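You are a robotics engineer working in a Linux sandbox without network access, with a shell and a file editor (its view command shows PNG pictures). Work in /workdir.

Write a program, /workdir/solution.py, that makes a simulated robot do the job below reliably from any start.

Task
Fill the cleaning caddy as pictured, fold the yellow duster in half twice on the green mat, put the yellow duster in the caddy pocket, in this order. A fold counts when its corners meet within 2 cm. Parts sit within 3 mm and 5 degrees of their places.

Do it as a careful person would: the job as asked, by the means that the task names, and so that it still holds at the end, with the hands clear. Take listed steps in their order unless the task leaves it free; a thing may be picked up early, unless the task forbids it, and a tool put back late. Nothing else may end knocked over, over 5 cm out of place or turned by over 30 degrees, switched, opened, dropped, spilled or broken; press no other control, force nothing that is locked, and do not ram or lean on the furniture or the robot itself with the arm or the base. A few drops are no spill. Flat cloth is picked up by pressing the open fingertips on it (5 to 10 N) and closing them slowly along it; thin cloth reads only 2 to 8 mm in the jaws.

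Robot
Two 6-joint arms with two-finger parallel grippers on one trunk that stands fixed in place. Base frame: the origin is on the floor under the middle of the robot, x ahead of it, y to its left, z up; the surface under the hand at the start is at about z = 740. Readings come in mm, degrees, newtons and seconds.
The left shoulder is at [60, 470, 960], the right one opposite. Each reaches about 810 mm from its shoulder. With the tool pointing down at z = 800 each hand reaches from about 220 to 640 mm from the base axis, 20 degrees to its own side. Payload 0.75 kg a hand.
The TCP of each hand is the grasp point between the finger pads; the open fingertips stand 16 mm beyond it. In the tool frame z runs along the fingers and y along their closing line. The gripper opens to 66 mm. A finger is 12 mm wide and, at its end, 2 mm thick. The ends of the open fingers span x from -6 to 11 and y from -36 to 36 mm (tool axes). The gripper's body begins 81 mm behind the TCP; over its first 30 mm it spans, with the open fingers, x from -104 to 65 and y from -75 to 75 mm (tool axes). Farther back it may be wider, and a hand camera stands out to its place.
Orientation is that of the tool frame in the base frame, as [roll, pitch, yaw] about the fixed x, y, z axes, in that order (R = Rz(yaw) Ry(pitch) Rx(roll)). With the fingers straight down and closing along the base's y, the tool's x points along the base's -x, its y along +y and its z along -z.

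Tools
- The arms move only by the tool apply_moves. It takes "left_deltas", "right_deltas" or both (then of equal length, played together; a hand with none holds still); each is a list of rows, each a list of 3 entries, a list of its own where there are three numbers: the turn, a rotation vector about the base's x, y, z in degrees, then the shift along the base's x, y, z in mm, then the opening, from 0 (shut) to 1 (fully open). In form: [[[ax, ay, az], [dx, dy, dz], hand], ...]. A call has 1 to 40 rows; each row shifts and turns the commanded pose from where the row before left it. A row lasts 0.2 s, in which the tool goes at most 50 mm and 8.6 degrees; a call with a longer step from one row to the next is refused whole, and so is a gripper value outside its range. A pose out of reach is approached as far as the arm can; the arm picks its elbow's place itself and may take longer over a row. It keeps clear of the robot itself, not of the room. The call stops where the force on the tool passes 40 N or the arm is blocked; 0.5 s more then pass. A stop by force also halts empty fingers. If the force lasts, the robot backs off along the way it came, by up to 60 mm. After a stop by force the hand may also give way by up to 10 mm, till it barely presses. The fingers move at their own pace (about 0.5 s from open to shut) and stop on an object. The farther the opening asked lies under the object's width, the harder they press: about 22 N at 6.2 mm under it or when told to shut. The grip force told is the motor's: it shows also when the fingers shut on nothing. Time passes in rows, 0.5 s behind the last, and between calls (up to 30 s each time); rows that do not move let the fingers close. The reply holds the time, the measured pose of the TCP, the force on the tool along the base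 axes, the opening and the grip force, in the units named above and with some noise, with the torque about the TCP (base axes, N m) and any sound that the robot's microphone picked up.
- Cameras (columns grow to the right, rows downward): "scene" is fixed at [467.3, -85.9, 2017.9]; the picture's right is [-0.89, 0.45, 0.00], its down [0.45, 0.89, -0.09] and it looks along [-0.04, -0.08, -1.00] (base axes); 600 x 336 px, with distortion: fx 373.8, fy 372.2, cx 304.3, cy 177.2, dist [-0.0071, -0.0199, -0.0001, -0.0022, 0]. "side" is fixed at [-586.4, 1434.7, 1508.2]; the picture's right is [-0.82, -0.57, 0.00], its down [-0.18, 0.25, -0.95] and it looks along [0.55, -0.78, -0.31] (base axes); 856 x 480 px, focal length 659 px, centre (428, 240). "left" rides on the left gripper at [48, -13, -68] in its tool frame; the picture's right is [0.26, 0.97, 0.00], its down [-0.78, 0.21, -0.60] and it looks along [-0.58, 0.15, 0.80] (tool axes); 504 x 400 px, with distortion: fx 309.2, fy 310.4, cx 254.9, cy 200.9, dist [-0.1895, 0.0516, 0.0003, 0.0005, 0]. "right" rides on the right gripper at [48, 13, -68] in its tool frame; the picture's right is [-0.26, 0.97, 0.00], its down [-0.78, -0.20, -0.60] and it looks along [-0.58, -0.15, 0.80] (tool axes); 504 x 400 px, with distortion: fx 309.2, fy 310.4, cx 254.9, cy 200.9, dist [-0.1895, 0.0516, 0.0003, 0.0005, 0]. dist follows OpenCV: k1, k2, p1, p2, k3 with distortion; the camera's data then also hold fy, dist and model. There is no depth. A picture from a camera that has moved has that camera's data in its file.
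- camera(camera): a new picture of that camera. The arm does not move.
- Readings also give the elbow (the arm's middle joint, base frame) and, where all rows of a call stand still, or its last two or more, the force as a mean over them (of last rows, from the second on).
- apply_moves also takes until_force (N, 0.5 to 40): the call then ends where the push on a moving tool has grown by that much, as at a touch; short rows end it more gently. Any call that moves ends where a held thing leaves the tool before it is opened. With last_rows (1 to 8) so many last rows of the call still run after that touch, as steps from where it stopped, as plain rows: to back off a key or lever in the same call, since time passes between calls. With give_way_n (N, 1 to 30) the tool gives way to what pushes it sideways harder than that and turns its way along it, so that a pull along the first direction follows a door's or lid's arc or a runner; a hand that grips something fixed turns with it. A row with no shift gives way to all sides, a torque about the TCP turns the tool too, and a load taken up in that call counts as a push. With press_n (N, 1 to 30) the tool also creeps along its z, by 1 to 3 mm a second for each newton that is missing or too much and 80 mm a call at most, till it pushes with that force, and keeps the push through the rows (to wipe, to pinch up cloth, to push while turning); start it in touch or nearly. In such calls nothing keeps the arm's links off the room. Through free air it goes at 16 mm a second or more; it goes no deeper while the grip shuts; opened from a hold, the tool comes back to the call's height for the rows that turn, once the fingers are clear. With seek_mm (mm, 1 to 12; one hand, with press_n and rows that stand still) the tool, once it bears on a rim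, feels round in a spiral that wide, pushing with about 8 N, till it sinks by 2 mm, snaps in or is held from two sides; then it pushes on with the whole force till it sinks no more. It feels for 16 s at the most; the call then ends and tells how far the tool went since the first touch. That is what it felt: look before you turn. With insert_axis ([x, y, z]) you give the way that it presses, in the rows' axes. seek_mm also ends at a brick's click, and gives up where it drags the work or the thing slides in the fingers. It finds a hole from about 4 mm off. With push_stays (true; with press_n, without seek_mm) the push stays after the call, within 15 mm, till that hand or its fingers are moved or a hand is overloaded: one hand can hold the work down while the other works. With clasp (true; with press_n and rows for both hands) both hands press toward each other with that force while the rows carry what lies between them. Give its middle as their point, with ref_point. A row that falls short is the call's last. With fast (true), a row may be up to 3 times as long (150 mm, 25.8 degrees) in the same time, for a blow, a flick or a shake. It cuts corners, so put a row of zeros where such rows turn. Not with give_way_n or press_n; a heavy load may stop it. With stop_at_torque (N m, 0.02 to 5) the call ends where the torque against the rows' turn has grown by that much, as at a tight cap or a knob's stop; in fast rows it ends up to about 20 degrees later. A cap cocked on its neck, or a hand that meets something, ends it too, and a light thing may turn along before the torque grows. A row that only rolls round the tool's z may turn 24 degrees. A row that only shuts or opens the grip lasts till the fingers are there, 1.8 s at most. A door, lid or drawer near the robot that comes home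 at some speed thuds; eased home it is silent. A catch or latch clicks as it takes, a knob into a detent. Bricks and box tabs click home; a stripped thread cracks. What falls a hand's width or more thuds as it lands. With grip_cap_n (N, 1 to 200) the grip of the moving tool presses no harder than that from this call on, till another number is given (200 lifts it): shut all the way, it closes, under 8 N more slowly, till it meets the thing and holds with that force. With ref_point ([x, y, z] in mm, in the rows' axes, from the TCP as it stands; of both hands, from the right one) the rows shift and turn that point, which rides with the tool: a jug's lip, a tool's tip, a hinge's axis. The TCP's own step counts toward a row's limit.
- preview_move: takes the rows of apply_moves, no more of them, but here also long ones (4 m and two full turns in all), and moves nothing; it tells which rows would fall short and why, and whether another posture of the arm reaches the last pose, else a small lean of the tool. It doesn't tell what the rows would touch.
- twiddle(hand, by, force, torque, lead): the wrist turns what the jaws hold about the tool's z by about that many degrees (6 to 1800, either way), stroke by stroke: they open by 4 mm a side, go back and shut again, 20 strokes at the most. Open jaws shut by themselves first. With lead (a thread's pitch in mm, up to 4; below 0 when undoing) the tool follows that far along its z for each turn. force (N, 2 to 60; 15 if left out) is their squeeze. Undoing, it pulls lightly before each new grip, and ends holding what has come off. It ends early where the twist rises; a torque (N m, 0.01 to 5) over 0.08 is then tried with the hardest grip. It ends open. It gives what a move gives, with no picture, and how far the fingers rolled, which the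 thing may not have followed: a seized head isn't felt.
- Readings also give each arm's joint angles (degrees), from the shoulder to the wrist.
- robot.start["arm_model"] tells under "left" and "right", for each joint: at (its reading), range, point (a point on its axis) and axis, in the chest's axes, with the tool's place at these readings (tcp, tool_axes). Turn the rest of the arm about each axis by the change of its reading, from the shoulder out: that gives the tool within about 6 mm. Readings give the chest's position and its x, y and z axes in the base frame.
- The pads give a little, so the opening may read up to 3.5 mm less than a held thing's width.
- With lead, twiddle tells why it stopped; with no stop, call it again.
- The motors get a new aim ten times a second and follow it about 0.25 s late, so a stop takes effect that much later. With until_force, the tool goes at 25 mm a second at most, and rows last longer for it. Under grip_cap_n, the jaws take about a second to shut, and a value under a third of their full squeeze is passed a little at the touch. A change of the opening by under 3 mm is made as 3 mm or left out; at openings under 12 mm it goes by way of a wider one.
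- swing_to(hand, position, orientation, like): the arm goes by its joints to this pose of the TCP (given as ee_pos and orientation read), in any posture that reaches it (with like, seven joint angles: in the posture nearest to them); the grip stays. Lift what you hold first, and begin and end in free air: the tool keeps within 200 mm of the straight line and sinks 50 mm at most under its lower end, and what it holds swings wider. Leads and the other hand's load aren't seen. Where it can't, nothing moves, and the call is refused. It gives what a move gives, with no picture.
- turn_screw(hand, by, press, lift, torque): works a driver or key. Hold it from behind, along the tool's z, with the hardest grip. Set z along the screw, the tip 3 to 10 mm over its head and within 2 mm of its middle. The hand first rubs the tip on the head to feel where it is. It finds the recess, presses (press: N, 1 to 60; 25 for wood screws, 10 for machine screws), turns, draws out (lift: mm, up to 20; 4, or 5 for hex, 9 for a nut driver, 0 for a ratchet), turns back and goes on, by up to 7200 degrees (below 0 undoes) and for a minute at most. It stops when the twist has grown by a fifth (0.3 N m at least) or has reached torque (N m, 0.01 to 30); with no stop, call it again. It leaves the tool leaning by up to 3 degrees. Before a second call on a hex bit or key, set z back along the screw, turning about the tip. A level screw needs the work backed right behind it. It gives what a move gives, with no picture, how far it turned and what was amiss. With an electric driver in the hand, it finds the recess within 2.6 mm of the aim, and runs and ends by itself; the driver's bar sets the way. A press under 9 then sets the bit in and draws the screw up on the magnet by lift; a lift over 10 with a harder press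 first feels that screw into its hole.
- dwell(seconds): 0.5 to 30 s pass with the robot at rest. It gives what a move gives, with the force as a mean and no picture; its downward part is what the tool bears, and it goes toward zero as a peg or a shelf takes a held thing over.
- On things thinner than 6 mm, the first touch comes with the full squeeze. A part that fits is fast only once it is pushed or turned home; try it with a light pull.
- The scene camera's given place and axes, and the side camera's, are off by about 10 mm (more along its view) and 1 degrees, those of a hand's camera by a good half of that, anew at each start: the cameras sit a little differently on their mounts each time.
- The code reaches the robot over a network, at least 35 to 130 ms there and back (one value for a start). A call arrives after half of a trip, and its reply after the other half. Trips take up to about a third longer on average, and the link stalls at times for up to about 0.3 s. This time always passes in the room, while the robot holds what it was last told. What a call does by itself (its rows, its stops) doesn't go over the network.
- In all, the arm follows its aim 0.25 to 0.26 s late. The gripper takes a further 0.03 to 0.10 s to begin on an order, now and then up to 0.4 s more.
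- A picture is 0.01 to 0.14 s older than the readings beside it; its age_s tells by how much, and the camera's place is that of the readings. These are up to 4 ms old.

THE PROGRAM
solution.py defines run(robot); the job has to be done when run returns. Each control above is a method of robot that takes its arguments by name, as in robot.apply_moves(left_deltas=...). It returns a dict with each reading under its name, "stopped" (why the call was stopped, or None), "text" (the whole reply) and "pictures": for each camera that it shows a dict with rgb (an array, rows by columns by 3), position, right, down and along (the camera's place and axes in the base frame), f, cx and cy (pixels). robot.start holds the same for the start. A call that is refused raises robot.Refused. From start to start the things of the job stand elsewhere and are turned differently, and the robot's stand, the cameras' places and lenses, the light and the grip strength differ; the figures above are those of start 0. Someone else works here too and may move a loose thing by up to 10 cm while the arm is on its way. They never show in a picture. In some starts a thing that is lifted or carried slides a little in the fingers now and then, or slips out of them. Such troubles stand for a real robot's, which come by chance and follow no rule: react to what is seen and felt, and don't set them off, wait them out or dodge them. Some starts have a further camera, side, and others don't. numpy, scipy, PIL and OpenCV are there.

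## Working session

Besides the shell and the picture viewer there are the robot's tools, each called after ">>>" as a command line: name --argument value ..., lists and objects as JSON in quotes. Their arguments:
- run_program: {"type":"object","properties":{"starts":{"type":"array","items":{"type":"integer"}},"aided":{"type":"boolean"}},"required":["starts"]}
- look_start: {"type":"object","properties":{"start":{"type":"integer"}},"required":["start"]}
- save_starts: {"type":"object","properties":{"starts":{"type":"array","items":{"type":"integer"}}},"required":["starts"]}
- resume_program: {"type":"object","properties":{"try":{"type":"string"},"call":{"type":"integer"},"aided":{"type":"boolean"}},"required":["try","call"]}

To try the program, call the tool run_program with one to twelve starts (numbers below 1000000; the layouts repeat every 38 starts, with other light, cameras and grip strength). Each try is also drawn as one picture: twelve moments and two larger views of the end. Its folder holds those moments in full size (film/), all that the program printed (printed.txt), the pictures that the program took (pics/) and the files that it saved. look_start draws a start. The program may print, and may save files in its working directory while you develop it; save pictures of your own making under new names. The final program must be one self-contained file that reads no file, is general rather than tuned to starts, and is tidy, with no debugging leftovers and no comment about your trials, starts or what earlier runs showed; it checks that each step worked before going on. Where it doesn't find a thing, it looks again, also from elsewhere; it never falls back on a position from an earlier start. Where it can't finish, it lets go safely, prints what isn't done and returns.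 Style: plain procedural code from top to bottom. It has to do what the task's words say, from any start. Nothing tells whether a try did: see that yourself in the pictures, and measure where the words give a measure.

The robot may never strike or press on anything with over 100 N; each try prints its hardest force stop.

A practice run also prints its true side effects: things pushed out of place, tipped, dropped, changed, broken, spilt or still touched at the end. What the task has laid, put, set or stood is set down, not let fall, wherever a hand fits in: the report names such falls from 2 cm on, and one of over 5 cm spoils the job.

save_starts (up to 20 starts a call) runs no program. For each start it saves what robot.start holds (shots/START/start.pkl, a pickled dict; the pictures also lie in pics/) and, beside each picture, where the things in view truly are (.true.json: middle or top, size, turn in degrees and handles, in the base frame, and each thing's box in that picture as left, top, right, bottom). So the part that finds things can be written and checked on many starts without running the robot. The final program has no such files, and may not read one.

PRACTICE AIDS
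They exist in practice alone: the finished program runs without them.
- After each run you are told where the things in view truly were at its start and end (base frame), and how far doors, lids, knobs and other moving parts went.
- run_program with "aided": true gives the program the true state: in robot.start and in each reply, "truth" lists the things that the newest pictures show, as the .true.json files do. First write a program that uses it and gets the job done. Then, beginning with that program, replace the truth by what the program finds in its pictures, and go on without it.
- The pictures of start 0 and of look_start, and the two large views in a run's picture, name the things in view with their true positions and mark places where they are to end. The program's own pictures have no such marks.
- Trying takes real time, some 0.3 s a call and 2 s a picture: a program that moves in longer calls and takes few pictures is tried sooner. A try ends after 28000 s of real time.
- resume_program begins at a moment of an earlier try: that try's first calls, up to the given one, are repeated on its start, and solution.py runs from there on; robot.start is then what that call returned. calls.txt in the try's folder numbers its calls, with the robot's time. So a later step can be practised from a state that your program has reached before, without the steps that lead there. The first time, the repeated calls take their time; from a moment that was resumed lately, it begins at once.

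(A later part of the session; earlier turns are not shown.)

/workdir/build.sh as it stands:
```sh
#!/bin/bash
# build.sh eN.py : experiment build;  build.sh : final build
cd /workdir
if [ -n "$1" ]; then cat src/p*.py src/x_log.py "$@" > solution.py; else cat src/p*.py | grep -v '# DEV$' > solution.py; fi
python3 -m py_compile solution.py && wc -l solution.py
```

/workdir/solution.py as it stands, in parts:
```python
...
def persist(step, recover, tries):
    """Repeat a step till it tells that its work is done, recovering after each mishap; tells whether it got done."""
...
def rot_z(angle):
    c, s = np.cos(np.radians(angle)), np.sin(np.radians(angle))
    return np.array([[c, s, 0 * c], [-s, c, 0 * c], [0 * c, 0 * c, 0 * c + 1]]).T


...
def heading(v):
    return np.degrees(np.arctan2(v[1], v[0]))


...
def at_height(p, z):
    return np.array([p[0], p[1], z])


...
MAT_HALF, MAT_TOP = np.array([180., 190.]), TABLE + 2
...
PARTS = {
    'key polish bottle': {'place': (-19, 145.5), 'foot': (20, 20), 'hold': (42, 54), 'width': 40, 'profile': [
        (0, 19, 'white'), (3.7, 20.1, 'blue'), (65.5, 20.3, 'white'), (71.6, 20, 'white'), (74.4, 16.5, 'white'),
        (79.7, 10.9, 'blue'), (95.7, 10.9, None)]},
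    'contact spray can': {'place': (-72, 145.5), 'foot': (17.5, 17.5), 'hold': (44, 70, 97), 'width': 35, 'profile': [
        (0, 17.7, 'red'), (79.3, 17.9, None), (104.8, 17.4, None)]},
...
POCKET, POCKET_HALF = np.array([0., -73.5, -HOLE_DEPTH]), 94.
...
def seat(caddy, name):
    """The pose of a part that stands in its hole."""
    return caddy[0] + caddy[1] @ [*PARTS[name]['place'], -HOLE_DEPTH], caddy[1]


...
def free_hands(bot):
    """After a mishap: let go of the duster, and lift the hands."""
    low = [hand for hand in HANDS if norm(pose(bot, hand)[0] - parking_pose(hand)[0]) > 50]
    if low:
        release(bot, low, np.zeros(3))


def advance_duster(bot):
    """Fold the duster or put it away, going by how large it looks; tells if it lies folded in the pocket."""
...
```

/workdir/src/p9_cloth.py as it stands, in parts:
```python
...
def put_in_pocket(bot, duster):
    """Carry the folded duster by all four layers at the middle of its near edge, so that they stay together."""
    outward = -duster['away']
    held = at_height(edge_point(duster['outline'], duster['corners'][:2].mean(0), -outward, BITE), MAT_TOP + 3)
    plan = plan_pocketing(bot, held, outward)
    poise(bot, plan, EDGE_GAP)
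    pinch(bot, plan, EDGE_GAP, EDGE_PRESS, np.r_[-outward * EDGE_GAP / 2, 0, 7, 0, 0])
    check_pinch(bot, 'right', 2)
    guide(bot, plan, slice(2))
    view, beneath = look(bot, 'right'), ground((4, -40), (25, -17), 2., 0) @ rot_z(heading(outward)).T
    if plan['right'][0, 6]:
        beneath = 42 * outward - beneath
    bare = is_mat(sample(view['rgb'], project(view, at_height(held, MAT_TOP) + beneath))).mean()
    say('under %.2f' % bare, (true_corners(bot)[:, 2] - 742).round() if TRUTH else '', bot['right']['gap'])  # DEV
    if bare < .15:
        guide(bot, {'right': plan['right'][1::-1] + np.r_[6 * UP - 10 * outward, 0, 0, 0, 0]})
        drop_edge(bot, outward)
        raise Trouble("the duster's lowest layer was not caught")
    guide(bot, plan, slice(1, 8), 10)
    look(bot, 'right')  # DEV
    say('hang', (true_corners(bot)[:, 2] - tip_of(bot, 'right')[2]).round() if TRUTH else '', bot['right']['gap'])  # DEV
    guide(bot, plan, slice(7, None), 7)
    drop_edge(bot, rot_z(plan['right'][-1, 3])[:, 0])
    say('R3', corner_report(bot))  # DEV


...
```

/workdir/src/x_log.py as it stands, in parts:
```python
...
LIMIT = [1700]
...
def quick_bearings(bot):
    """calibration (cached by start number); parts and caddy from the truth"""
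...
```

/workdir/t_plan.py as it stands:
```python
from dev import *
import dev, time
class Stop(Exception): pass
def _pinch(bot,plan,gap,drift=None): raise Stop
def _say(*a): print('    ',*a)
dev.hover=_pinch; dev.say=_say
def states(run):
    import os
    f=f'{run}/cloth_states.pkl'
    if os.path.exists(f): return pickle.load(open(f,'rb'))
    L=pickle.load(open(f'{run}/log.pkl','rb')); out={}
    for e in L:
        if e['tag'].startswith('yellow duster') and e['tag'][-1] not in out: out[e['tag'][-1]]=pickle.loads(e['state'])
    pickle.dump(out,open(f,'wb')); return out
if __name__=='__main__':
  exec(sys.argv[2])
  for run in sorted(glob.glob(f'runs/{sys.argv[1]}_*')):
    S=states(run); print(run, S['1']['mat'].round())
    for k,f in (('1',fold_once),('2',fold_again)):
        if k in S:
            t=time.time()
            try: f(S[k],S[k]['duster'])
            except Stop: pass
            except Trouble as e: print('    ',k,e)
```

>>> run_program --starts '[1034,1035,1036,1037,1038,1039,1040,1041,1043,1044,1045,1046]'

```text
start 1034: the program ran to its end; ended at 1017 s after 501 calls; force stops 0; side effects: none; picture: runs/073_start1034/film.png
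truly, at the start (base frame, mm): cleaning caddy middle [471.0, -354.0, 753.0], turned -93.0 degrees; contact spray can middle [411.0, 274.0, 792.0], turned -85.0 degrees; key polish bottle middle [676.0, 283.0, 788.0], turned -27.0 degrees; swab tube middle [443.0, 385.0, 782.0], turned 121.0 degrees; key brush middle [607.0, 301.0, 786.0], turned -102.0 degrees; head cleaner bottle middle [668.0, 382.0, 775.0], turned -65.0 degrees; fader grease pot middle [291.0, 241.0, 763.0], turned -171.0 degrees; dust blower middle [542.0, 297.0, 794.0], turned 157.0 degrees; cleaning cassette box middle [327.0, 380.0, 773.0], turned -53.0 degrees; screen wipes pack middle [591.0, 217.0, 771.0], turned 42.0 degrees; yellow duster middle [474.0, -22.0, 743.0], its own corners [[317.0, 111.0, 743.0], [340.0, -169.0, 744.0], [623.0, -150.0, 743.0], [600.0, 130.0, 743.0]], 100% lying open; green mat top [460.0, 15.0, 742.0], turned -90.0 degrees; caddy pocket top [398.0, -350.0, 746.0], turned -93.0 degrees; yellow patch plug middle [343.0, 734.0, 745.0], turned -177.0 degrees; yellow patch plug middle [387.0, 734.0, 745.0], turned -176.0 degrees; yellow patch lead middle [365.0, 637.0, 742.0]
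truly, at the end (base frame, mm): cleaning caddy middle [471.0, -354.0, 753.0], turned -93.0 degrees; contact spray can middle [619.0, -292.0, 798.0], turned -103.0 degrees; key polish bottle middle [618.0, -344.0, 794.0], turned -150.0 degrees; swab tube middle [614.0, -393.0, 788.0], turned 102.0 degrees; key brush middle [611.0, -438.0, 792.0], turned 164.0 degrees; head cleaner bottle middle [565.0, -285.0, 781.0], turned -173.0 degrees; fader grease pot middle [559.0, -342.0, 769.0], turned 111.0 degrees; dust blower middle [557.0, -415.0, 800.0], turned 48.0 degrees; cleaning cassette box middle [513.0, -316.0, 779.0], turned 87.0 degrees; screen wipes pack middle [508.0, -416.0, 776.0], turned -93.0 degrees; yellow duster middle [420.0, -320.0, 759.0], its own corners [[481.0, -202.0, 741.0], [351.0, -298.0, 752.0], [346.0, -297.0, 747.0], [461.0, -201.0, 751.0]], 34% lying open; green mat top [460.0, 15.0, 742.0], turned -90.0 degrees; caddy pocket top [398.0, -350.0, 746.0], turned -93.0 degrees; yellow patch lead middle [365.0, 637.0, 742.0]; yellow patch plug middle [343.0, 734.0, 745.0], turned -177.0 degrees; yellow patch plug middle [387.0, 734.0, 745.0], turned -176.0 degrees
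Mishap: the duster does not lie neatly in the pocket
Not done: the duster does not lie folded in the pocket.

start 1035: the program ran to its end; ended at 944 s after 467 calls; force stops 0; side effects: none; picture: runs/073_start1035/film.png
truly, at the start (base frame, mm): cleaning caddy middle [548.0, -442.0, 753.0], turned 100.0 degrees; contact spray can middle [321.0, 179.0, 792.0], turned 97.0 degrees; key polish bottle middle [556.0, 334.0, 788.0], turned 69.0 degrees; swab tube middle [721.0, 346.0, 782.0], turned -73.0 degrees; key brush middle [720.0, 283.0, 786.0], turned -155.0 degrees; head cleaner bottle middle [601.0, 258.0, 775.0], turned 149.0 degrees; fader grease pot middle [306.0, 303.0, 763.0], turned 7.0 degrees; dust blower middle [519.0, 171.0, 794.0], turned -111.0 degrees; cleaning cassette box middle [453.0, 266.0, 773.0], turned -44.0 degrees; screen wipes pack middle [298.0, 122.0, 771.0], turned -138.0 degrees; yellow duster middle [438.0, -76.0, 743.0], its own corners [[281.0, 58.0, 743.0], [303.0, -223.0, 744.0], [586.0, -205.0, 743.0], [564.0, 75.0, 743.0]], 100% lying open; green mat top [460.0, -85.0, 742.0], turned -90.0 degrees; caddy pocket top [620.0, -430.0, 746.0], turned 100.0 degrees; yellow patch plug middle [343.0, 634.0, 745.0], turned -177.0 degrees; yellow patch plug middle [387.0, 634.0, 745.0], turned -176.0 degrees; modular synth middle [490.0, 805.0, 772.0], turned -90.0 degrees
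truly, at the end (base frame, mm): cleaning caddy middle [548.0, -442.0, 753.0], turned 100.0 degrees; contact spray can middle [418.0, -539.0, 798.0], turned 123.0 degrees; key polish bottle middle [409.0, -487.0, 794.0], turned -42.0 degrees; swab tube middle [400.0, -438.0, 788.0], turned -18.0 degrees; key brush middle [391.0, -393.0, 792.0], turned 125.0 degrees; head cleaner bottle middle [472.0, -530.0, 781.0], turned -66.0 degrees; fader grease pot middle [464.0, -472.0, 769.0], turned -72.0 degrees; dust blower middle [450.0, -404.0, 800.0], turned 168.0 degrees; cleaning cassette box middle [516.0, -488.0, 779.0], turned -80.0 degrees; screen wipes pack middle [498.0, -390.0, 776.0], turned 100.0 degrees; yellow duster middle [620.0, -430.0, 753.0], its own corners [[545.0, -375.0, 747.0], [546.0, -379.0, 751.0], [540.0, -380.0, 749.0], [543.0, -380.0, 748.0]], 25% lying open; green mat top [460.0, -85.0, 742.0], turned -90.0 degrees; caddy pocket top [621.0, -430.0, 746.0], turned 100.0 degrees; yellow patch plug middle [343.0, 634.0, 745.0], turned -177.0 degrees; yellow patch plug middle [387.0, 634.0, 745.0], turned -176.0 degrees; yellow patch lead middle [365.0, 537.0, 742.0]
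Done: the caddy is filled, and the duster lies folded in its pocket.

start 1036: the program ran to its end; ended at 1006 s after 506 calls; force stops 0; side effects: none; picture: runs/073_start1036/film.png
truly, at the start (base frame, mm): cleaning caddy middle [443.0, -311.0, 753.0], turned -95.0 degrees; contact spray can middle [368.0, 250.0, 792.0], turned 6.0 degrees; key polish bottle middle [638.0, 492.0, 788.0], turned -37.0 degrees; swab tube middle [291.0, 253.0, 782.0], turned 145.0 degrees; key brush middle [757.0, 355.0, 786.0], turned -107.0 degrees; head cleaner bottle middle [434.0, 260.0, 775.0], turned 7.0 degrees; fader grease pot middle [650.0, 317.0, 763.0], turned -16.0 degrees; dust blower middle [539.0, 457.0, 794.0], turned 82.0 degrees; cleaning cassette box middle [512.0, 307.0, 773.0], turned -86.0 degrees; screen wipes pack middle [394.0, 375.0, 770.0], turned -65.0 degrees; yellow duster middle [479.0, 5.0, 743.0], its own corners [[324.0, 141.0, 743.0], [342.0, -139.0, 744.0], [625.0, -126.0, 743.0], [607.0, 154.0, 743.0]], 100% lying open; green mat top [460.0, 15.0, 742.0], turned -90.0 degrees; caddy pocket top [370.0, -304.0, 746.0], turned -95.0 degrees; orange patch lead middle [455.0, 562.0, 742.0]; purple patch lead middle [545.0, 562.0, 742.0]; caddy leaflet middle [744.0, 15.0, 873.0], turned -90.0 degrees
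truly, at the end (base frame, mm): cleaning caddy middle [443.0, -310.0, 753.0], turned -95.0 degrees; contact spray can middle [594.0, -254.0, 798.0], turned -15.0 degrees; key polish bottle middle [591.0, -306.0, 794.0], turned -148.0 degrees; swab tube middle [585.0, -355.0, 788.0], turned 154.0 degrees; key brush middle [581.0, -400.0, 792.0], turned 97.0 degrees; head cleaner bottle middle [540.0, -245.0, 781.0], turned -74.0 degrees; fader grease pot middle [533.0, -303.0, 769.0], turned -100.0 degrees; dust blower middle [527.0, -375.0, 800.0], turned -45.0 degrees; cleaning cassette box middle [487.0, -274.0, 779.0], turned -95.0 degrees; screen wipes pack middle [478.0, -373.0, 776.0], turned -95.0 degrees; yellow duster middle [366.0, -299.0, 754.0], its own corners [[302.0, -233.0, 747.0], [298.0, -242.0, 766.0], [296.0, -249.0, 750.0], [307.0, -271.0, 750.0]], 25% lying open; green mat top [460.0, 15.0, 742.0], turned -90.0 degrees; caddy pocket top [370.0, -303.0, 746.0], turned -95.0 degrees; yellow patch lead middle [365.0, 637.0, 742.0]; yellow patch plug middle [343.0, 734.0, 745.0], turned -177.0 degrees; yellow patch plug middle [387.0, 734.0, 745.0], turned -176.0 degrees
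Mishap: the duster's lowest layer was not caught
Done: the caddy is filled, and the duster lies folded in its pocket.

start 1037: the program ran to its end; ended at 1049 s after 532 calls; force stops 1, the hardest at 40 N; side effects: none; picture: runs/073_start1037/film.png
truly, at the start (base frame, mm): cleaning caddy middle [438.0, -427.0, 753.0], turned -3.0 degrees; contact spray can middle [575.0, 387.0, 792.0], turned -101.0 degrees; key polish bottle middle [476.0, 287.0, 788.0], turned 110.0 degrees; swab tube middle [619.0, 216.0, 782.0], turned -145.0 degrees; key brush middle [560.0, 328.0, 786.0], turned -116.0 degrees; head cleaner bottle middle [396.0, 212.0, 775.0], turned -54.0 degrees; fader grease pot middle [283.0, 360.0, 763.0], turned -173.0 degrees; dust blower middle [697.0, 273.0, 794.0], turned -20.0 degrees; cleaning cassette box middle [365.0, 361.0, 773.0], turned -58.0 degrees; screen wipes pack middle [332.0, 230.0, 770.0], turned 103.0 degrees; yellow duster middle [458.0, -14.0, 743.0], its own corners [[292.0, 108.0, 743.0], [334.0, -170.0, 744.0], [615.0, -132.0, 743.0], [573.0, 146.0, 743.0]], 100% lying open; green mat top [460.0, -35.0, 742.0], turned -90.0 degrees; caddy pocket top [434.0, -500.0, 746.0], turned -3.0 degrees; yellow patch plug middle [343.0, 684.0, 745.0], turned -177.0 degrees; yellow patch plug middle [387.0, 684.0, 745.0], turned -176.0 degrees; yellow patch lead middle [365.0, 587.0, 742.0]
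truly, at the end (base frame, mm): cleaning caddy middle [438.0, -427.0, 753.0], turned -3.0 degrees; contact spray can middle [372.0, -277.0, 798.0], turned -148.0 degrees; key polish bottle middle [426.0, -281.0, 794.0], turned 54.0 degrees; swab tube middle [475.0, -282.0, 788.0], turned 117.0 degrees; key brush middle [522.0, -285.0, 792.0], turned 166.0 degrees; head cleaner bottle middle [369.0, -333.0, 781.0], turned -104.0 degrees; fader grease pot middle [425.0, -338.0, 769.0], turned 126.0 degrees; dust blower middle [497.0, -339.0, 800.0], turned -37.0 degrees; cleaning cassette box middle [401.0, -385.0, 779.0], turned 177.0 degrees; screen wipes pack middle [499.0, -389.0, 776.0], turned 177.0 degrees; yellow duster middle [451.0, -511.0, 757.0], its own corners [[414.0, -437.0, 747.0], [386.0, -439.0, 747.0], [409.0, -432.0, 749.0], [386.0, -508.0, 756.0]], 26% lying open; green mat top [460.0, -35.0, 742.0], turned -90.0 degrees; caddy pocket top [434.0, -500.0, 746.0], turned -3.0 degrees; yellow patch lead middle [365.0, 587.0, 742.0]; orange patch plug middle [433.0, 609.0, 745.0], turned -177.0 degrees; orange patch plug middle [477.0, 609.0, 745.0], turned -176.0 degrees
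Mishap: stopped in row 8 (right hand): the held thing left the tool; the commanded pose is now the measured one
Mishap: stopped in row 5 (right hand): the force on the tool passed its limit at 40 N (the readings are from after the stop); the commanded pose is now the measured one
Done: the caddy is filled, and the duster lies folded in its pocket.

start 1038: the program ran to its end; ended at 1024 s after 494 calls; force stops 0; side effects: none; picture: runs/073_start1038/film.png
truly, at the start (base frame, mm): cleaning caddy middle [472.0, -394.0, 753.0], turned -102.0 degrees; contact spray can middle [317.0, 220.0, 794.0], turned -133.0 degrees; key polish bottle middle [495.0, 256.0, 788.0], turned -109.0 degrees; swab tube middle [379.0, 246.0, 782.0], turned 180.0 degrees; key brush middle [718.0, 295.0, 786.0], turned -171.0 degrees; head cleaner bottle middle [291.0, 109.0, 777.0], turned -91.0 degrees; fader grease pot middle [570.0, 417.0, 763.0], turned 29.0 degrees; dust blower middle [582.0, 340.0, 794.0], turned 8.0 degrees; cleaning cassette box middle [410.0, 349.0, 773.0], turned -80.0 degrees; screen wipes pack middle [349.0, 369.0, 770.0], turned -87.0 degrees; yellow duster middle [448.0, 17.0, 743.0], its own corners [[297.0, 157.0, 743.0], [307.0, -124.0, 744.0], [591.0, -118.0, 743.0], [580.0, 163.0, 743.0]], 100% lying open; green mat top [460.0, 15.0, 742.0], turned -90.0 degrees; caddy pocket top [400.0, -378.0, 746.0], turned -102.0 degrees; yellow patch plug middle [343.0, 734.0, 745.0], turned -177.0 degrees; yellow patch plug middle [387.0, 734.0, 745.0], turned -176.0 degrees; yellow patch lead middle [365.0, 637.0, 742.0]
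truly, at the end (base frame, mm): cleaning caddy middle [472.0, -394.0, 753.0], turned -102.0 degrees; contact spray can middle [629.0, -355.0, 798.0], turned 169.0 degrees; key polish bottle middle [617.0, -407.0, 794.0], turned 163.0 degrees; swab tube middle [607.0, -456.0, 788.0], turned 159.0 degrees; key brush middle [597.0, -500.0, 792.0], turned 71.0 degrees; head cleaner bottle middle [574.0, -341.0, 781.0], turned -165.0 degrees; fader grease pot middle [561.0, -398.0, 769.0], turned -56.0 degrees; dust blower middle [546.0, -468.0, 800.0], turned -151.0 degrees; cleaning cassette box middle [519.0, -363.0, 779.0], turned -103.0 degrees; screen wipes pack middle [498.0, -462.0, 776.0], turned -102.0 degrees; yellow duster middle [413.0, -381.0, 756.0], its own corners [[396.0, -304.0, 747.0], [361.0, -305.0, 749.0], [363.0, -298.0, 747.0], [394.0, -362.0, 750.0]], 28% lying open; green mat top [460.0, 15.0, 742.0], turned -90.0 degrees; caddy pocket top [400.0, -378.0, 746.0], turned -102.0 degrees; yellow patch lead middle [365.0, 637.0, 742.0]; yellow patch plug middle [343.0, 734.0, 745.0], turned -177.0 degrees; yellow patch plug middle [387.0, 734.0, 745.0], turned -176.0 degrees
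Done: the caddy is filled, and the duster lies folded in its pocket.

start 1039: the program ran to its end; ended at 1022 s after 491 calls; force stops 0; side effects: none; picture: runs/073_start1039/film.png
truly, at the start (base frame, mm): cleaning caddy middle [493.0, -381.0, 753.0], turned 98.0 degrees; contact spray can middle [501.0, 388.0, 792.0], turned 17.0 degrees; key polish bottle middle [542.0, 319.0, 788.0], turned 108.0 degrees; swab tube middle [539.0, 250.0, 782.0], turned -68.0 degrees; key brush middle [678.0, 272.0, 786.0], turned 136.0 degrees; head cleaner bottle middle [477.0, 281.0, 775.0], turned 9.0 degrees; fader grease pot middle [721.0, 402.0, 763.0], turned -109.0 degrees; dust blower middle [322.0, 346.0, 794.0], turned -117.0 degrees; cleaning cassette box middle [415.0, 317.0, 773.0], turned -89.0 degrees; screen wipes pack middle [359.0, 270.0, 770.0], turned -178.0 degrees; yellow duster middle [451.0, 4.0, 743.0], its own corners [[283.0, 124.0, 743.0], [330.0, -154.0, 744.0], [610.0, -111.0, 743.0], [563.0, 166.0, 743.0]], 100% lying open; green mat top [460.0, 15.0, 742.0], turned -90.0 degrees; caddy pocket top [566.0, -370.0, 746.0], turned 98.0 degrees; yellow patch plug middle [343.0, 734.0, 745.0], turned -177.0 degrees; yellow patch plug middle [387.0, 734.0, 745.0], turned -176.0 degrees; yellow patch lead middle [365.0, 637.0, 742.0]
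truly, at the end (base frame, mm): cleaning caddy middle [493.0, -381.0, 753.0], turned 98.0 degrees; contact spray can middle [360.0, -472.0, 798.0], turned -154.0 degrees; key polish bottle middle [353.0, -421.0, 794.0], turned -92.0 degrees; swab tube middle [346.0, -371.0, 788.0], turned -74.0 degrees; key brush middle [338.0, -326.0, 792.0], turned 70.0 degrees; head cleaner bottle middle [416.0, -466.0, 781.0], turned -118.0 degrees; fader grease pot middle [410.0, -408.0, 769.0], turned 154.0 degrees; dust blower middle [398.0, -337.0, 800.0], turned 178.0 degrees; cleaning cassette box middle [460.0, -425.0, 779.0], turned -82.0 degrees; screen wipes pack middle [445.0, -326.0, 776.0], turned 98.0 degrees; yellow duster middle [565.0, -371.0, 753.0], its own corners [[496.0, -307.0, 747.0], [494.0, -315.0, 753.0], [485.0, -316.0, 749.0], [496.0, -312.0, 749.0]], 27% lying open; green mat top [460.0, 15.0, 742.0], turned -90.0 degrees; caddy pocket top [566.0, -370.0, 746.0], turned 98.0 degrees; yellow patch lead middle [365.0, 637.0, 742.0]; yellow patch plug middle [343.0, 734.0, 745.0], turned -177.0 degrees; yellow patch plug middle [387.0, 734.0, 745.0], turned -176.0 degrees
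Done: the caddy is filled, and the duster lies folded in its pocket.

start 1040: the program ran to its end; ended at 966 s after 479 calls; force stops 0; side effects: none; picture: runs/073_start1040/film.png
truly, at the start (base frame, mm): cleaning caddy middle [454.0, -395.0, 753.0], turned -90.0 degrees; contact spray can middle [581.0, 119.0, 794.0], turned 177.0 degrees; key polish bottle middle [589.0, 223.0, 788.0], turned 159.0 degrees; swab tube middle [678.0, 237.0, 782.0], turned 82.0 degrees; key brush middle [399.0, 177.0, 786.0], turned 143.0 degrees; head cleaner bottle middle [281.0, 139.0, 775.0], turned -158.0 degrees; fader grease pot middle [583.0, 336.0, 763.0], turned 110.0 degrees; dust blower middle [336.0, 296.0, 794.0], turned -111.0 degrees; cleaning cassette box middle [423.0, 312.0, 773.0], turned -78.0 degrees; screen wipes pack middle [502.0, 164.0, 770.0], turned -63.0 degrees; yellow duster middle [475.0, -93.0, 743.0], its own corners [[313.0, 35.0, 743.0], [346.0, -244.0, 744.0], [628.0, -216.0, 743.0], [595.0, 63.0, 743.0]], 100% lying open; green mat top [460.0, -85.0, 742.0], turned -90.0 degrees; caddy pocket top [381.0, -395.0, 746.0], turned -90.0 degrees; yellow patch plug middle [343.0, 634.0, 745.0], turned -177.0 degrees; yellow patch plug middle [387.0, 634.0, 745.0], turned -176.0 degrees; modular synth middle [490.0, 805.0, 772.0], turned -90.0 degrees
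truly, at the end (base frame, mm): cleaning caddy middle [454.0, -395.0, 753.0], turned -90.0 degrees; contact spray can middle [598.0, -323.0, 798.0], turned 147.0 degrees; key polish bottle middle [598.0, -376.0, 794.0], turned 84.0 degrees; swab tube middle [600.0, -425.0, 788.0], turned 68.0 degrees; key brush middle [599.0, -469.0, 792.0], turned 68.0 degrees; head cleaner bottle middle [542.0, -321.0, 781.0], turned 127.0 degrees; fader grease pot middle [542.0, -379.0, 769.0], turned 19.0 degrees; dust blower middle [543.0, -451.0, 800.0], turned 158.0 degrees; cleaning cassette box middle [492.0, -355.0, 779.0], turned 91.0 degrees; screen wipes pack middle [494.0, -455.0, 776.0], turned -90.0 degrees; yellow duster middle [379.0, -401.0, 753.0], its own corners [[315.0, -342.0, 747.0], [312.0, -342.0, 753.0], [307.0, -339.0, 750.0], [312.0, -338.0, 748.0]], 26% lying open; green mat top [460.0, -85.0, 742.0], turned -90.0 degrees; caddy pocket top [380.0, -396.0, 746.0], turned -90.0 degrees; yellow patch plug middle [387.0, 634.0, 745.0], turned -176.0 degrees; yellow patch lead middle [365.0, 537.0, 742.0]; orange patch plug middle [433.0, 559.0, 745.0], turned -177.0 degrees
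Done: the caddy is filled, and the duster lies folded in its pocket.

start 1041: the program ran to its end; ended at 967 s after 474 calls; force stops 0; side effects: none; picture: runs/073_start1041/film.png
truly, at the start (base frame, mm): cleaning caddy middle [478.0, -471.0, 753.0], turned -85.0 degrees; contact spray can middle [483.0, 131.0, 792.0], turned -180.0 degrees; key polish bottle middle [694.0, 194.0, 788.0], turned -71.0 degrees; swab tube middle [296.0, 270.0, 782.0], turned 74.0 degrees; key brush middle [295.0, 156.0, 786.0], turned -83.0 degrees; head cleaner bottle middle [587.0, 341.0, 775.0], turned -116.0 degrees; fader grease pot middle [679.0, 410.0, 763.0], turned 124.0 degrees; dust blower middle [438.0, 189.0, 794.0], turned 171.0 degrees; cleaning cassette box middle [509.0, 281.0, 773.0], turned -68.0 degrees; screen wipes pack middle [363.0, 163.0, 770.0], turned -84.0 degrees; yellow duster middle [446.0, -95.0, 743.0], its own corners [[295.0, 46.0, 743.0], [305.0, -236.0, 744.0], [588.0, -230.0, 743.0], [579.0, 51.0, 743.0]], 100% lying open; green mat top [460.0, -85.0, 742.0], turned -90.0 degrees; caddy pocket top [405.0, -477.0, 746.0], turned -85.0 degrees; yellow patch plug middle [343.0, 634.0, 745.0], turned -177.0 degrees; yellow patch plug middle [387.0, 634.0, 745.0], turned -176.0 degrees; modular synth middle [490.0, 805.0, 772.0], turned -90.0 degrees
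truly, at the end (base frame, mm): cleaning caddy middle [479.0, -471.0, 753.0], turned -85.0 degrees; contact spray can middle [616.0, -387.0, 798.0], turned 35.0 degrees; key polish bottle middle [621.0, -439.0, 794.0], turned -65.0 degrees; swab tube middle [626.0, -488.0, 788.0], turned -70.0 degrees; key brush middle [630.0, -533.0, 792.0], turned -168.0 degrees; head cleaner bottle middle [560.0, -390.0, 781.0], turned 143.0 degrees; fader grease pot middle [565.0, -447.0, 769.0], turned 9.0 degrees; dust blower middle [574.0, -519.0, 800.0], turned 71.0 degrees; cleaning cassette box middle [514.0, -428.0, 779.0], turned 95.0 degrees; screen wipes pack middle [524.0, -527.0, 776.0], turned -85.0 degrees; yellow duster middle [411.0, -481.0, 753.0], its own corners [[346.0, -418.0, 747.0], [339.0, -424.0, 753.0], [335.0, -421.0, 749.0], [337.0, -424.0, 748.0]], 27% lying open; green mat top [460.0, -85.0, 742.0], turned -90.0 degrees; caddy pocket top [406.0, -477.0, 746.0], turned -85.0 degrees; yellow patch plug middle [343.0, 634.0, 745.0], turned -177.0 degrees; yellow patch plug middle [387.0, 634.0, 745.0], turned -176.0 degrees; yellow patch lead middle [365.0, 537.0, 742.0]
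Done: the caddy is filled, and the duster lies folded in its pocket.

start 1043: the program ran to its end; ended at 1100 s after 523 calls; force stops 0; side effects: none; picture: runs/073_start1043/film.png
truly, at the start (base frame, mm): cleaning caddy middle [439.0, -426.0, 753.0], turned 7.0 degrees; contact spray can middle [656.0, 348.0, 792.0], turned 58.0 degrees; key polish bottle middle [409.0, 385.0, 788.0], turned 69.0 degrees; swab tube middle [553.0, 376.0, 782.0], turned -118.0 degrees; key brush middle [518.0, 192.0, 786.0], turned 19.0 degrees; head cleaner bottle middle [359.0, 232.0, 775.0], turned -63.0 degrees; fader grease pot middle [408.0, 293.0, 763.0], turned 21.0 degrees; dust blower middle [488.0, 253.0, 794.0], turned 178.0 degrees; cleaning cassette box middle [484.0, 367.0, 773.0], turned -96.0 degrees; screen wipes pack middle [717.0, 239.0, 770.0], turned -22.0 degrees; yellow duster middle [520.0, -28.0, 743.0], its own corners [[355.0, 96.0, 743.0], [395.0, -183.0, 744.0], [676.0, -147.0, 743.0], [636.0, 131.0, 743.0]], 100% lying open; green mat top [510.0, -35.0, 742.0], turned -90.0 degrees; caddy pocket top [448.0, -499.0, 746.0], turned 7.0 degrees
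truly, at the end (base frame, mm): cleaning caddy middle [439.0, -427.0, 753.0], turned 7.0 degrees; contact spray can middle [350.0, -290.0, 798.0], turned -40.0 degrees; key polish bottle middle [403.0, -284.0, 794.0], turned -23.0 degrees; swab tube middle [453.0, -278.0, 788.0], turned 144.0 degrees; key brush middle [496.0, -272.0, 792.0], turned -34.0 degrees; head cleaner bottle middle [355.0, -346.0, 781.0], turned -56.0 degrees; fader grease pot middle [413.0, -341.0, 769.0], turned -2.0 degrees; dust blower middle [484.0, -330.0, 800.0], turned -175.0 degrees; cleaning cassette box middle [395.0, -393.0, 779.0], turned -173.0 degrees; screen wipes pack middle [494.0, -379.0, 776.0], turned 7.0 degrees; yellow duster middle [440.0, -498.0, 754.0], its own corners [[364.0, -442.0, 747.0], [362.0, -462.0, 748.0], [359.0, -468.0, 747.0], [410.0, -496.0, 748.0]], 25% lying open; green mat top [510.0, -35.0, 742.0], turned -90.0 degrees; caddy pocket top [448.0, -500.0, 746.0], turned 7.0 degrees; yellow patch plug middle [393.0, 684.0, 745.0], turned -177.0 degrees; yellow patch lead middle [415.0, 587.0, 742.0]; yellow patch plug middle [437.0, 684.0, 745.0], turned -176.0 degrees
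Mishap: the duster's lowest layer was not caught
Done: the caddy is filled, and the duster lies folded in its pocket.

start 1044: the program ran to its end; ended at 1021 s after 489 calls; force stops 0; side effects: none; picture: runs/073_start1044/film.png
truly, at the start (base frame, mm): cleaning caddy middle [494.0, -403.0, 754.0], turned -173.0 degrees; contact spray can middle [699.0, 207.0, 792.0], turned -84.0 degrees; key polish bottle middle [694.0, 271.0, 788.0], turned -34.0 degrees; swab tube middle [631.0, 362.0, 782.0], turned -159.0 degrees; key brush middle [514.0, 349.0, 786.0], turned -107.0 degrees; head cleaner bottle middle [459.0, 350.0, 775.0], turned -42.0 degrees; fader grease pot middle [371.0, 222.0, 763.0], turned 136.0 degrees; dust blower middle [486.0, 217.0, 794.0], turned -28.0 degrees; cleaning cassette box middle [312.0, 327.0, 773.0], turned -48.0 degrees; screen wipes pack middle [600.0, 292.0, 770.0], turned 99.0 degrees; yellow duster middle [461.0, -36.0, 743.0], its own corners [[304.0, 98.0, 743.0], [326.0, -182.0, 744.0], [609.0, -165.0, 743.0], [587.0, 115.0, 743.0]], 100% lying open; green mat top [460.0, -35.0, 742.0], turned -90.0 degrees; caddy pocket top [485.0, -330.0, 747.0], turned -173.0 degrees; yellow patch plug middle [343.0, 684.0, 745.0], turned -177.0 degrees; yellow patch plug middle [387.0, 684.0, 745.0], turned -176.0 degrees; yellow patch lead middle [365.0, 587.0, 742.0]
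truly, at the end (base frame, mm): cleaning caddy middle [495.0, -404.0, 754.0], turned -173.0 degrees; contact spray can middle [584.0, -540.0, 799.0], turned 179.0 degrees; key polish bottle middle [532.0, -547.0, 794.0], turned -146.0 degrees; swab tube middle [482.0, -553.0, 789.0], turned 58.0 degrees; key brush middle [438.0, -558.0, 792.0], turned 141.0 degrees; head cleaner bottle middle [580.0, -484.0, 781.0], turned 146.0 degrees; fader grease pot middle [521.0, -489.0, 769.0], turned 10.0 degrees; dust blower middle [450.0, -499.0, 800.0], turned 158.0 degrees; cleaning cassette box middle [540.0, -438.0, 780.0], turned -173.0 degrees; screen wipes pack middle [441.0, -452.0, 777.0], turned 7.0 degrees; yellow duster middle [491.0, -328.0, 753.0], its own corners [[428.0, -264.0, 749.0], [413.0, -282.0, 753.0], [411.0, -283.0, 749.0], [416.0, -272.0, 749.0]], 27% lying open; green mat top [460.0, -35.0, 742.0], turned -90.0 degrees; caddy pocket top [486.0, -331.0, 747.0], turned -173.0 degrees; yellow patch plug middle [343.0, 684.0, 745.0], turned -177.0 degrees; yellow patch lead middle [365.0, 587.0, 742.0]; yellow patch plug middle [387.0, 684.0, 745.0], turned -176.0 degrees
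Done: the caddy is filled, and the duster lies folded in its pocket.

start 1045: the program ran to its end; ended at 1021 s after 472 calls; force stops 0; side effects: none; picture: runs/073_start1045/film.png
truly, at the start (base frame, mm): cleaning caddy middle [528.0, -528.0, 753.0], turned -82.0 degrees; contact spray can middle [281.0, 149.0, 792.0], turned 72.0 degrees; key polish bottle middle [514.0, 255.0, 788.0], turned 165.0 degrees; swab tube middle [446.0, 125.0, 782.0], turned 69.0 degrees; key brush middle [517.0, 108.0, 786.0], turned 135.0 degrees; head cleaner bottle middle [569.0, 129.0, 775.0], turned 9.0 degrees; fader grease pot middle [626.0, 246.0, 763.0], turned -4.0 degrees; dust blower middle [378.0, 120.0, 794.0], turned -99.0 degrees; cleaning cassette box middle [456.0, 211.0, 773.0], turned -86.0 degrees; screen wipes pack middle [404.0, 190.0, 770.0], turned -125.0 degrees; yellow duster middle [454.0, -145.0, 743.0], its own corners [[304.0, -3.0, 743.0], [311.0, -284.0, 744.0], [595.0, -282.0, 743.0], [588.0, -1.0, 743.0]], 100% lying open; green mat top [460.0, -135.0, 742.0], turned -90.0 degrees; caddy pocket top [455.0, -538.0, 746.0], turned -82.0 degrees
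truly, at the end (base frame, mm): cleaning caddy middle [527.0, -528.0, 753.0], turned -82.0 degrees; contact spray can middle [661.0, -436.0, 798.0], turned -3.0 degrees; key polish bottle middle [668.0, -489.0, 794.0], turned 54.0 degrees; swab tube middle [675.0, -538.0, 788.0], turned -43.0 degrees; key brush middle [681.0, -583.0, 792.0], turned 38.0 degrees; head cleaner bottle middle [607.0, -443.0, 781.0], turned -87.0 degrees; fader grease pot middle [611.0, -501.0, 769.0], turned -127.0 degrees; dust blower middle [625.0, -570.0, 800.0], turned -166.0 degrees; cleaning cassette box middle [560.0, -482.0, 779.0], turned 98.0 degrees; screen wipes pack middle [575.0, -582.0, 776.0], turned -82.0 degrees; yellow duster middle [445.0, -540.0, 753.0], its own corners [[369.0, -482.0, 749.0], [375.0, -488.0, 750.0], [365.0, -504.0, 747.0], [384.0, -528.0, 751.0]], 26% lying open; green mat top [460.0, -135.0, 742.0], turned -90.0 degrees; caddy pocket top [454.0, -538.0, 746.0], turned -82.0 degrees; yellow patch plug middle [343.0, 584.0, 745.0], turned -177.0 degrees; yellow patch plug middle [387.0, 584.0, 745.0], turned -176.0 degrees; yellow patch lead middle [365.0, 487.0, 742.0]
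Mishap: the duster's lowest layer was not caught
Done: the caddy is filled, and the duster lies folded in its pocket.

start 1046: the program ran to its end; ended at 1011 s after 487 calls; force stops 0; side effects: none; picture: runs/073_start1046/film.png
truly, at the start (base frame, mm): cleaning caddy middle [512.0, -436.0, 753.0], turned -85.0 degrees; contact spray can middle [563.0, 238.0, 792.0], turned 75.0 degrees; key polish bottle middle [525.0, 363.0, 788.0], turned 2.0 degrees; swab tube middle [696.0, 285.0, 782.0], turned 120.0 degrees; key brush middle [466.0, 152.0, 786.0], turned -76.0 degrees; head cleaner bottle middle [393.0, 396.0, 775.0], turned 44.0 degrees; fader grease pot middle [308.0, 193.0, 763.0], turned 118.0 degrees; dust blower middle [383.0, 169.0, 794.0], turned 176.0 degrees; cleaning cassette box middle [487.0, 240.0, 773.0], turned -116.0 degrees; screen wipes pack middle [308.0, 269.0, 770.0], turned 86.0 degrees; yellow duster middle [450.0, -109.0, 743.0], its own corners [[293.0, 25.0, 743.0], [315.0, -255.0, 744.0], [598.0, -238.0, 743.0], [576.0, 42.0, 743.0]], 100% lying open; green mat top [460.0, -85.0, 742.0], turned -90.0 degrees; caddy pocket top [439.0, -443.0, 746.0], turned -85.0 degrees
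truly, at the end (base frame, mm): cleaning caddy middle [510.0, -436.0, 753.0], turned -85.0 degrees; contact spray can middle [648.0, -353.0, 798.0], turned 35.0 degrees; key polish bottle middle [653.0, -405.0, 794.0], turned -101.0 degrees; swab tube middle [657.0, -454.0, 788.0], turned -46.0 degrees; key brush middle [661.0, -500.0, 792.0], turned -144.0 degrees; head cleaner bottle middle [592.0, -355.0, 781.0], turned -53.0 degrees; fader grease pot middle [595.0, -413.0, 769.0], turned 56.0 degrees; dust blower middle [605.0, -485.0, 800.0], turned 164.0 degrees; cleaning cassette box middle [545.0, -393.0, 779.0], turned 95.0 degrees; screen wipes pack middle [555.0, -493.0, 776.0], turned 95.0 degrees; yellow duster middle [430.0, -442.0, 753.0], its own corners [[364.0, -373.0, 747.0], [362.0, -395.0, 755.0], [354.0, -396.0, 747.0], [355.0, -394.0, 747.0]], 26% lying open; green mat top [460.0, -85.0, 742.0], turned -90.0 degrees; caddy pocket top [437.0, -442.0, 746.0], turned -85.0 degrees; yellow patch plug middle [343.0, 634.0, 745.0], turned -177.0 degrees; yellow patch plug middle [387.0, 634.0, 745.0], turned -176.0 degrees; yellow patch lead middle [365.0, 537.0, 742.0]
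Mishap: stopped in row 7 (left hand): the held thing left the tool; the commanded pose is now the measured one
Mishap: the duster's lowest layer was not caught
Done: the caddy is filled, and the duster lies folded in its pocket.
```

```bash
cd /workdir && cp solution.py solution_073.py && for d in runs/073_*; do echo $d $(stat -c '%w' $d | cut -c12-19) $(ls -tr --full-time $d/pics | sed -n '2p;$p' | awk '{print substr($7,1,8)}') $(stat -c '%y' $d/film.png | cut -c12-19); done; nproc; cp src_bak_071/p9_cloth.py src/p9_cloth.py && sed -i 's/if bare < .15:/if bare < .55:/' src/p9_cloth.py && ./build.sh && python3 t_static.py && diff solution_073.py solution.py
```

```text
runs/073_start1034 18:39:41 00:00:00 00:00:00 00:00:00
runs/073_start1035 18:39:43 00:00:00 00:00:00 00:00:00
runs/073_start1036 18:39:35 00:00:00 00:00:00 00:00:00
runs/073_start1037 18:39:03 00:00:00 00:00:00 00:00:00
runs/073_start1038 18:39:03 00:00:00 00:00:00 00:00:00
runs/073_start1039 18:39:37 00:00:00 00:00:00 00:00:00
runs/073_start1040 18:39:42 00:00:00 00:00:00 00:00:00
runs/073_start1041 18:39:02 00:00:00 00:00:00 00:00:00
runs/073_start1043 18:39:01 00:00:00 00:00:00 00:00:00
runs/073_start1044 18:39:00 00:00:00 00:00:00 00:00:00
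runs/073_start1045 18:39:42 00:00:00 00:00:00 00:00:00
runs/073_start1046 18:39:02 00:00:00 00:00:00 00:00:00
2
2033 solution.py
dups []
unused top ['run']
undefined top hand
long []
debug []
1965,1967c1965,1967
<     """Carry the folded duster by all four layers at the middle of its near edge, so that they stay together."""
<     outward = -duster['away']
<     held = at_height(edge_point(duster['outline'], duster['corners'][:2].mean(0), -outward, BITE), MAT_TOP + 3)
---
>     """Carry the folded duster by all four layers at the middle of its left edge, where the lowest one stands out."""
>     outward = duster['left']
>     held = at_height(edge_point(duster['outline'], duster['corners'][[0, 3]].mean(0), -outward, BITE), MAT_TOP + 3)
1977c1977
<     if bare < .15:
---
>     if bare < .55:
```

```bash
cd /workdir && for n in $(ls runs | cut -c1-3 | uniq); do ds=(runs/${n}_*); b=$(stat -c %W "${ds[0]}"); e=$(find runs/${n}_* -maxdepth 1 -printf '%C@\n' | sort -n | tail -1 | cut -d. -f1); c=$(wc -l < "${ds[0]}/calls.txt"); [ "$c" -gt 250 ] && echo "$n n=${#ds[@]} calls=$c min=$(( (e-b)/60 ))"; done
```

```text
012 n=4 calls=428 min=26
013 n=3 calls=413 min=27
014 n=1 calls=343 min=16
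015 n=4 calls=501 min=65
035 n=12 calls=671 min=322
046 n=12 calls=441 min=61
063 n=12 calls=542 min=33
065 n=12 calls=504 min=41
073 n=12 calls=501 min=34
```

```bash
cd /workdir && for n in $(ls runs | cut -c1-3 | uniq); do ds=(runs/${n}_*); b=$(stat -c %W "${ds[0]}"); e=$(stat -c %Z runs/${n}_*/film.png 2>/dev/null | sort -n | tail -1); c=$(wc -l < "${ds[0]}/calls.txt"); echo -n "$n n=${#ds[@]} c=$c p=$(ls ${ds[0]}/pics | grep -c png) s=$((e-b)) | "; done; echo; grep -l "plan_pocketing" t_*.py; f=$(grep -l "plan_pocketing" t_*.py | tail -1); cat $f | head -50
```

```text
003 n=1 c=23 p=14 s=51 | 004 n=1 c=104 p=54 s=202 | 005 n=4 c=80 p=43 s=226 | 006 n=1 c=41 p=29 s=189 | 007 n=1 c=117 p=4 s=202 | 008 n=6 c=100 p=52 s=346 | 009 n=4 c=90 p=35 s=926 | 010 n=2 c=186 p=4 s=227 | 011 n=8 c=63 p=33 s=1357 | 012 n=4 c=428 p=84 s=1604 | 013 n=3 c=413 p=98 s=1631 | 014 n=1 c=343 p=4 s=971 | 015 n=4 c=501 p=130 s=3947 | 016 n=12 c=71 p=32 s=308 | 017 n=12 c=44 p=19 s=277 | 018 n=12 c=62 p=20 s=427 | 019 n=12 c=48 p=16 s=490 | 020 n=12 c=28 p=9 s=350 | 021 n=12 c=48 p=15 s=449 | 022 n=12 c=22 p=8 s=567 | 023 n=2 c=26 p=8 s=218 | 024 n=12 c=32 p=13 s=270 | 025 n=1 c=17 p=4 s=24 | 026 n=3 c=37 p=13 s=502 | 027 n=6 c=43 p=9 s=647 | 028 n=9 c=35 p=9 s=548 | 029 n=1 c=53 p=9 s=630 | 030 n=1 c=58 p=0 s=854 | 031 n=1 c=56 p=0 s=1116 | 032 n=8 c=40 p=12 s=420 | 033 n=12 c=48 p=12 s=733 | 034 n=12 c=90 p=34 s=575 | 035 n=12 c=671 p=181 s=6508 | 036 n=12 c=156 p=37 s=1255 | 037 n=12 c=75 p=21 s=815 | 038 n=12 c=31 p=15 s=781 | 039 n=12 c=50 p=15 s=488 | 040 n=12 c=41 p=13 s=741 | 041 n=12 c=43 p=13 s=471 | 042 n=12 c=54 p=13 s=518 | 043 n=12 c=62 p=17 s=559 | 044 n=12 c=40 p=13 s=461 | 045 n=12 c=73 p=18 s=579 | 046 n=12 c=441 p=135 s=2183 | 047 n=12 c=48 p=13 s=553 | 048 n=12 c=70 p=18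 s=683 | 049 n=12 c=53 p=18 s=536 | 050 n=12 c=61 p=15 s=545 | 051 n=12 c=47 p=14 s=597 | 052 n=12 c=53 p=15 s=549 | 053 n=12 c=50 p=14 s=444 | 054 n=1 c=2 p=0 s=15 | 055 n=1 c=2 p=0 s=13 | 056 n=12 c=20 p=8 s=523 | 057 n=12 c=55 p=16 s=627 | 058 n=12 c=62 p=19 s=500 | 059 n=12 c=50 p=16 s=557 | 060 n=12 c=48 p=14 s=524 | 061 n=12 c=55 p=19 s=434 | 062 n=12 c=53 p=16 s=693 | 063 n=12 c=542 p=166 s=2024 | 064 n=12 c=49 p=15 s=535 | 065 n=12 c=504 p=158 s=2466 | 066 n=12 c=55 p=18 s=561 | 067 n=12 c=54 p=15 s=506 | 068 n=12 c=56 p=15 s=627 | 069 n=12 c=50 p=15 s=607 | 070 n=12 c=47 p=15 s=590 | 071 n=12 c=51 p=15 s=579 | 072 n=12 c=45 p=15 s=591 | 073 n=12 c=501 p=155 s=2056 | 
t_dry2.py
t_pk.py
from t_plan import world
import time,sys
exec(open('solution.py').read())
for s in map(int,sys.argv[1:]):
    bot,T=world(s); t=time.time(); bot['parts']={n:seat(bot['caddy'],n) for n in PARTS}
    x,y,_=bot['mat']; crease=np.array([max(410,x-25),np.clip(-100,y-65,y+110),MAT_TOP]); c=crease-rot_z(20)[:,0]*62; o=rot_z(155)[:,0]
    pk=bot['caddy'][0]+bot['caddy'][1]@POCKET
    print(s,pk[:2].round(),round(heading(bot['caddy'][1][:,0])),end=' ')
    try:
        P=plan_pocketing(bot,c+o*97,o)['right']; print('head %.0f'%P[-1,3],'go %.0f'%heading(P[-1,:3]-P[-3,:3]),P[:,4].astype(int),P[0,5:],'z %.0f'%P[:,2].max(),end=' ')
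    except Trouble as e: print('FAIL',end=' ')
    print('%.0fs'%(time.time()-t))
ls: cannot access 'runs/030_start100/pics': No such file or directory
ls: cannot access 'runs/031_start6/pics': No such file or directory
ls: cannot access 'runs/054_start9/pics': No such file or directory
ls: cannot access 'runs/055_start22/pics': No such file or directory
```

```bash
cd /workdir && cp solution.py solution_left.py && cat > t_pk2.py <<'E'
from t_plan import world
import time,sys
exec(open('solution_left.py').read())
for s in map(int,sys.argv[1:]):
    try: bot,T=world(s)
    except Exception as e: print(s,'no data',flush=True); continue
    t=time.time(); bot['parts']={n:seat(bot['caddy'],n) for n in PARTS}
    x,y,_=bot['mat']; crease=np.array([max(410,x-25),np.clip(-100,y-65,y+110),MAT_TOP]); c=crease-rot_z(20)[:,0]*62; o=rot_z(110)[:,0]
    pk=bot['caddy'][0]+bot['caddy'][1]@POCKET
    print(s,pk[:2].round(),round(heading(bot['caddy'][1][:,0])),end=' ')
    try:
        P=plan_pocketing(bot,at_height(c+o*15,MAT_TOP+3),o)['right']; print('head %.0f'%P[-1,3],P[-4:,4].astype(int),P[-1,5:],end=' ')
    except Trouble as e: print('FAIL',end=' ')
    print('%.0fs'%(time.time()-t),flush=True)
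E
(nice timeout 500 python3 t_pk2.py $(seq 0 37) > pk2.txt 2>&1 &)
cat > e52.py <<'E'


plain_pocketing = plan_pocketing


def plan_pocketing(bot, held, outward):
    parts = bot['parts']
    bot['parts'] = {n: seat(bot['caddy'], n) for n in PARTS}
    try:
        return plain_pocketing(bot, held, outward)
    finally:
        bot['parts'] = parts


def experiment(bot):
    LIMIT[0] = 300
    quick_bearings(bot)
    persist(lambda: advance_duster(bot), lambda: free_hands(bot), 4)
E
./build.sh e52.py; sleep 12; cat pk2.txt
```

```text
2255 solution.py
Traceback (most recent call last):
  File "/workdir/t_pk2.py", line 1, in <module>
    from t_plan import world
ImportError: cannot import name 'world' from 't_plan' (/workdir/t_plan.py)
```

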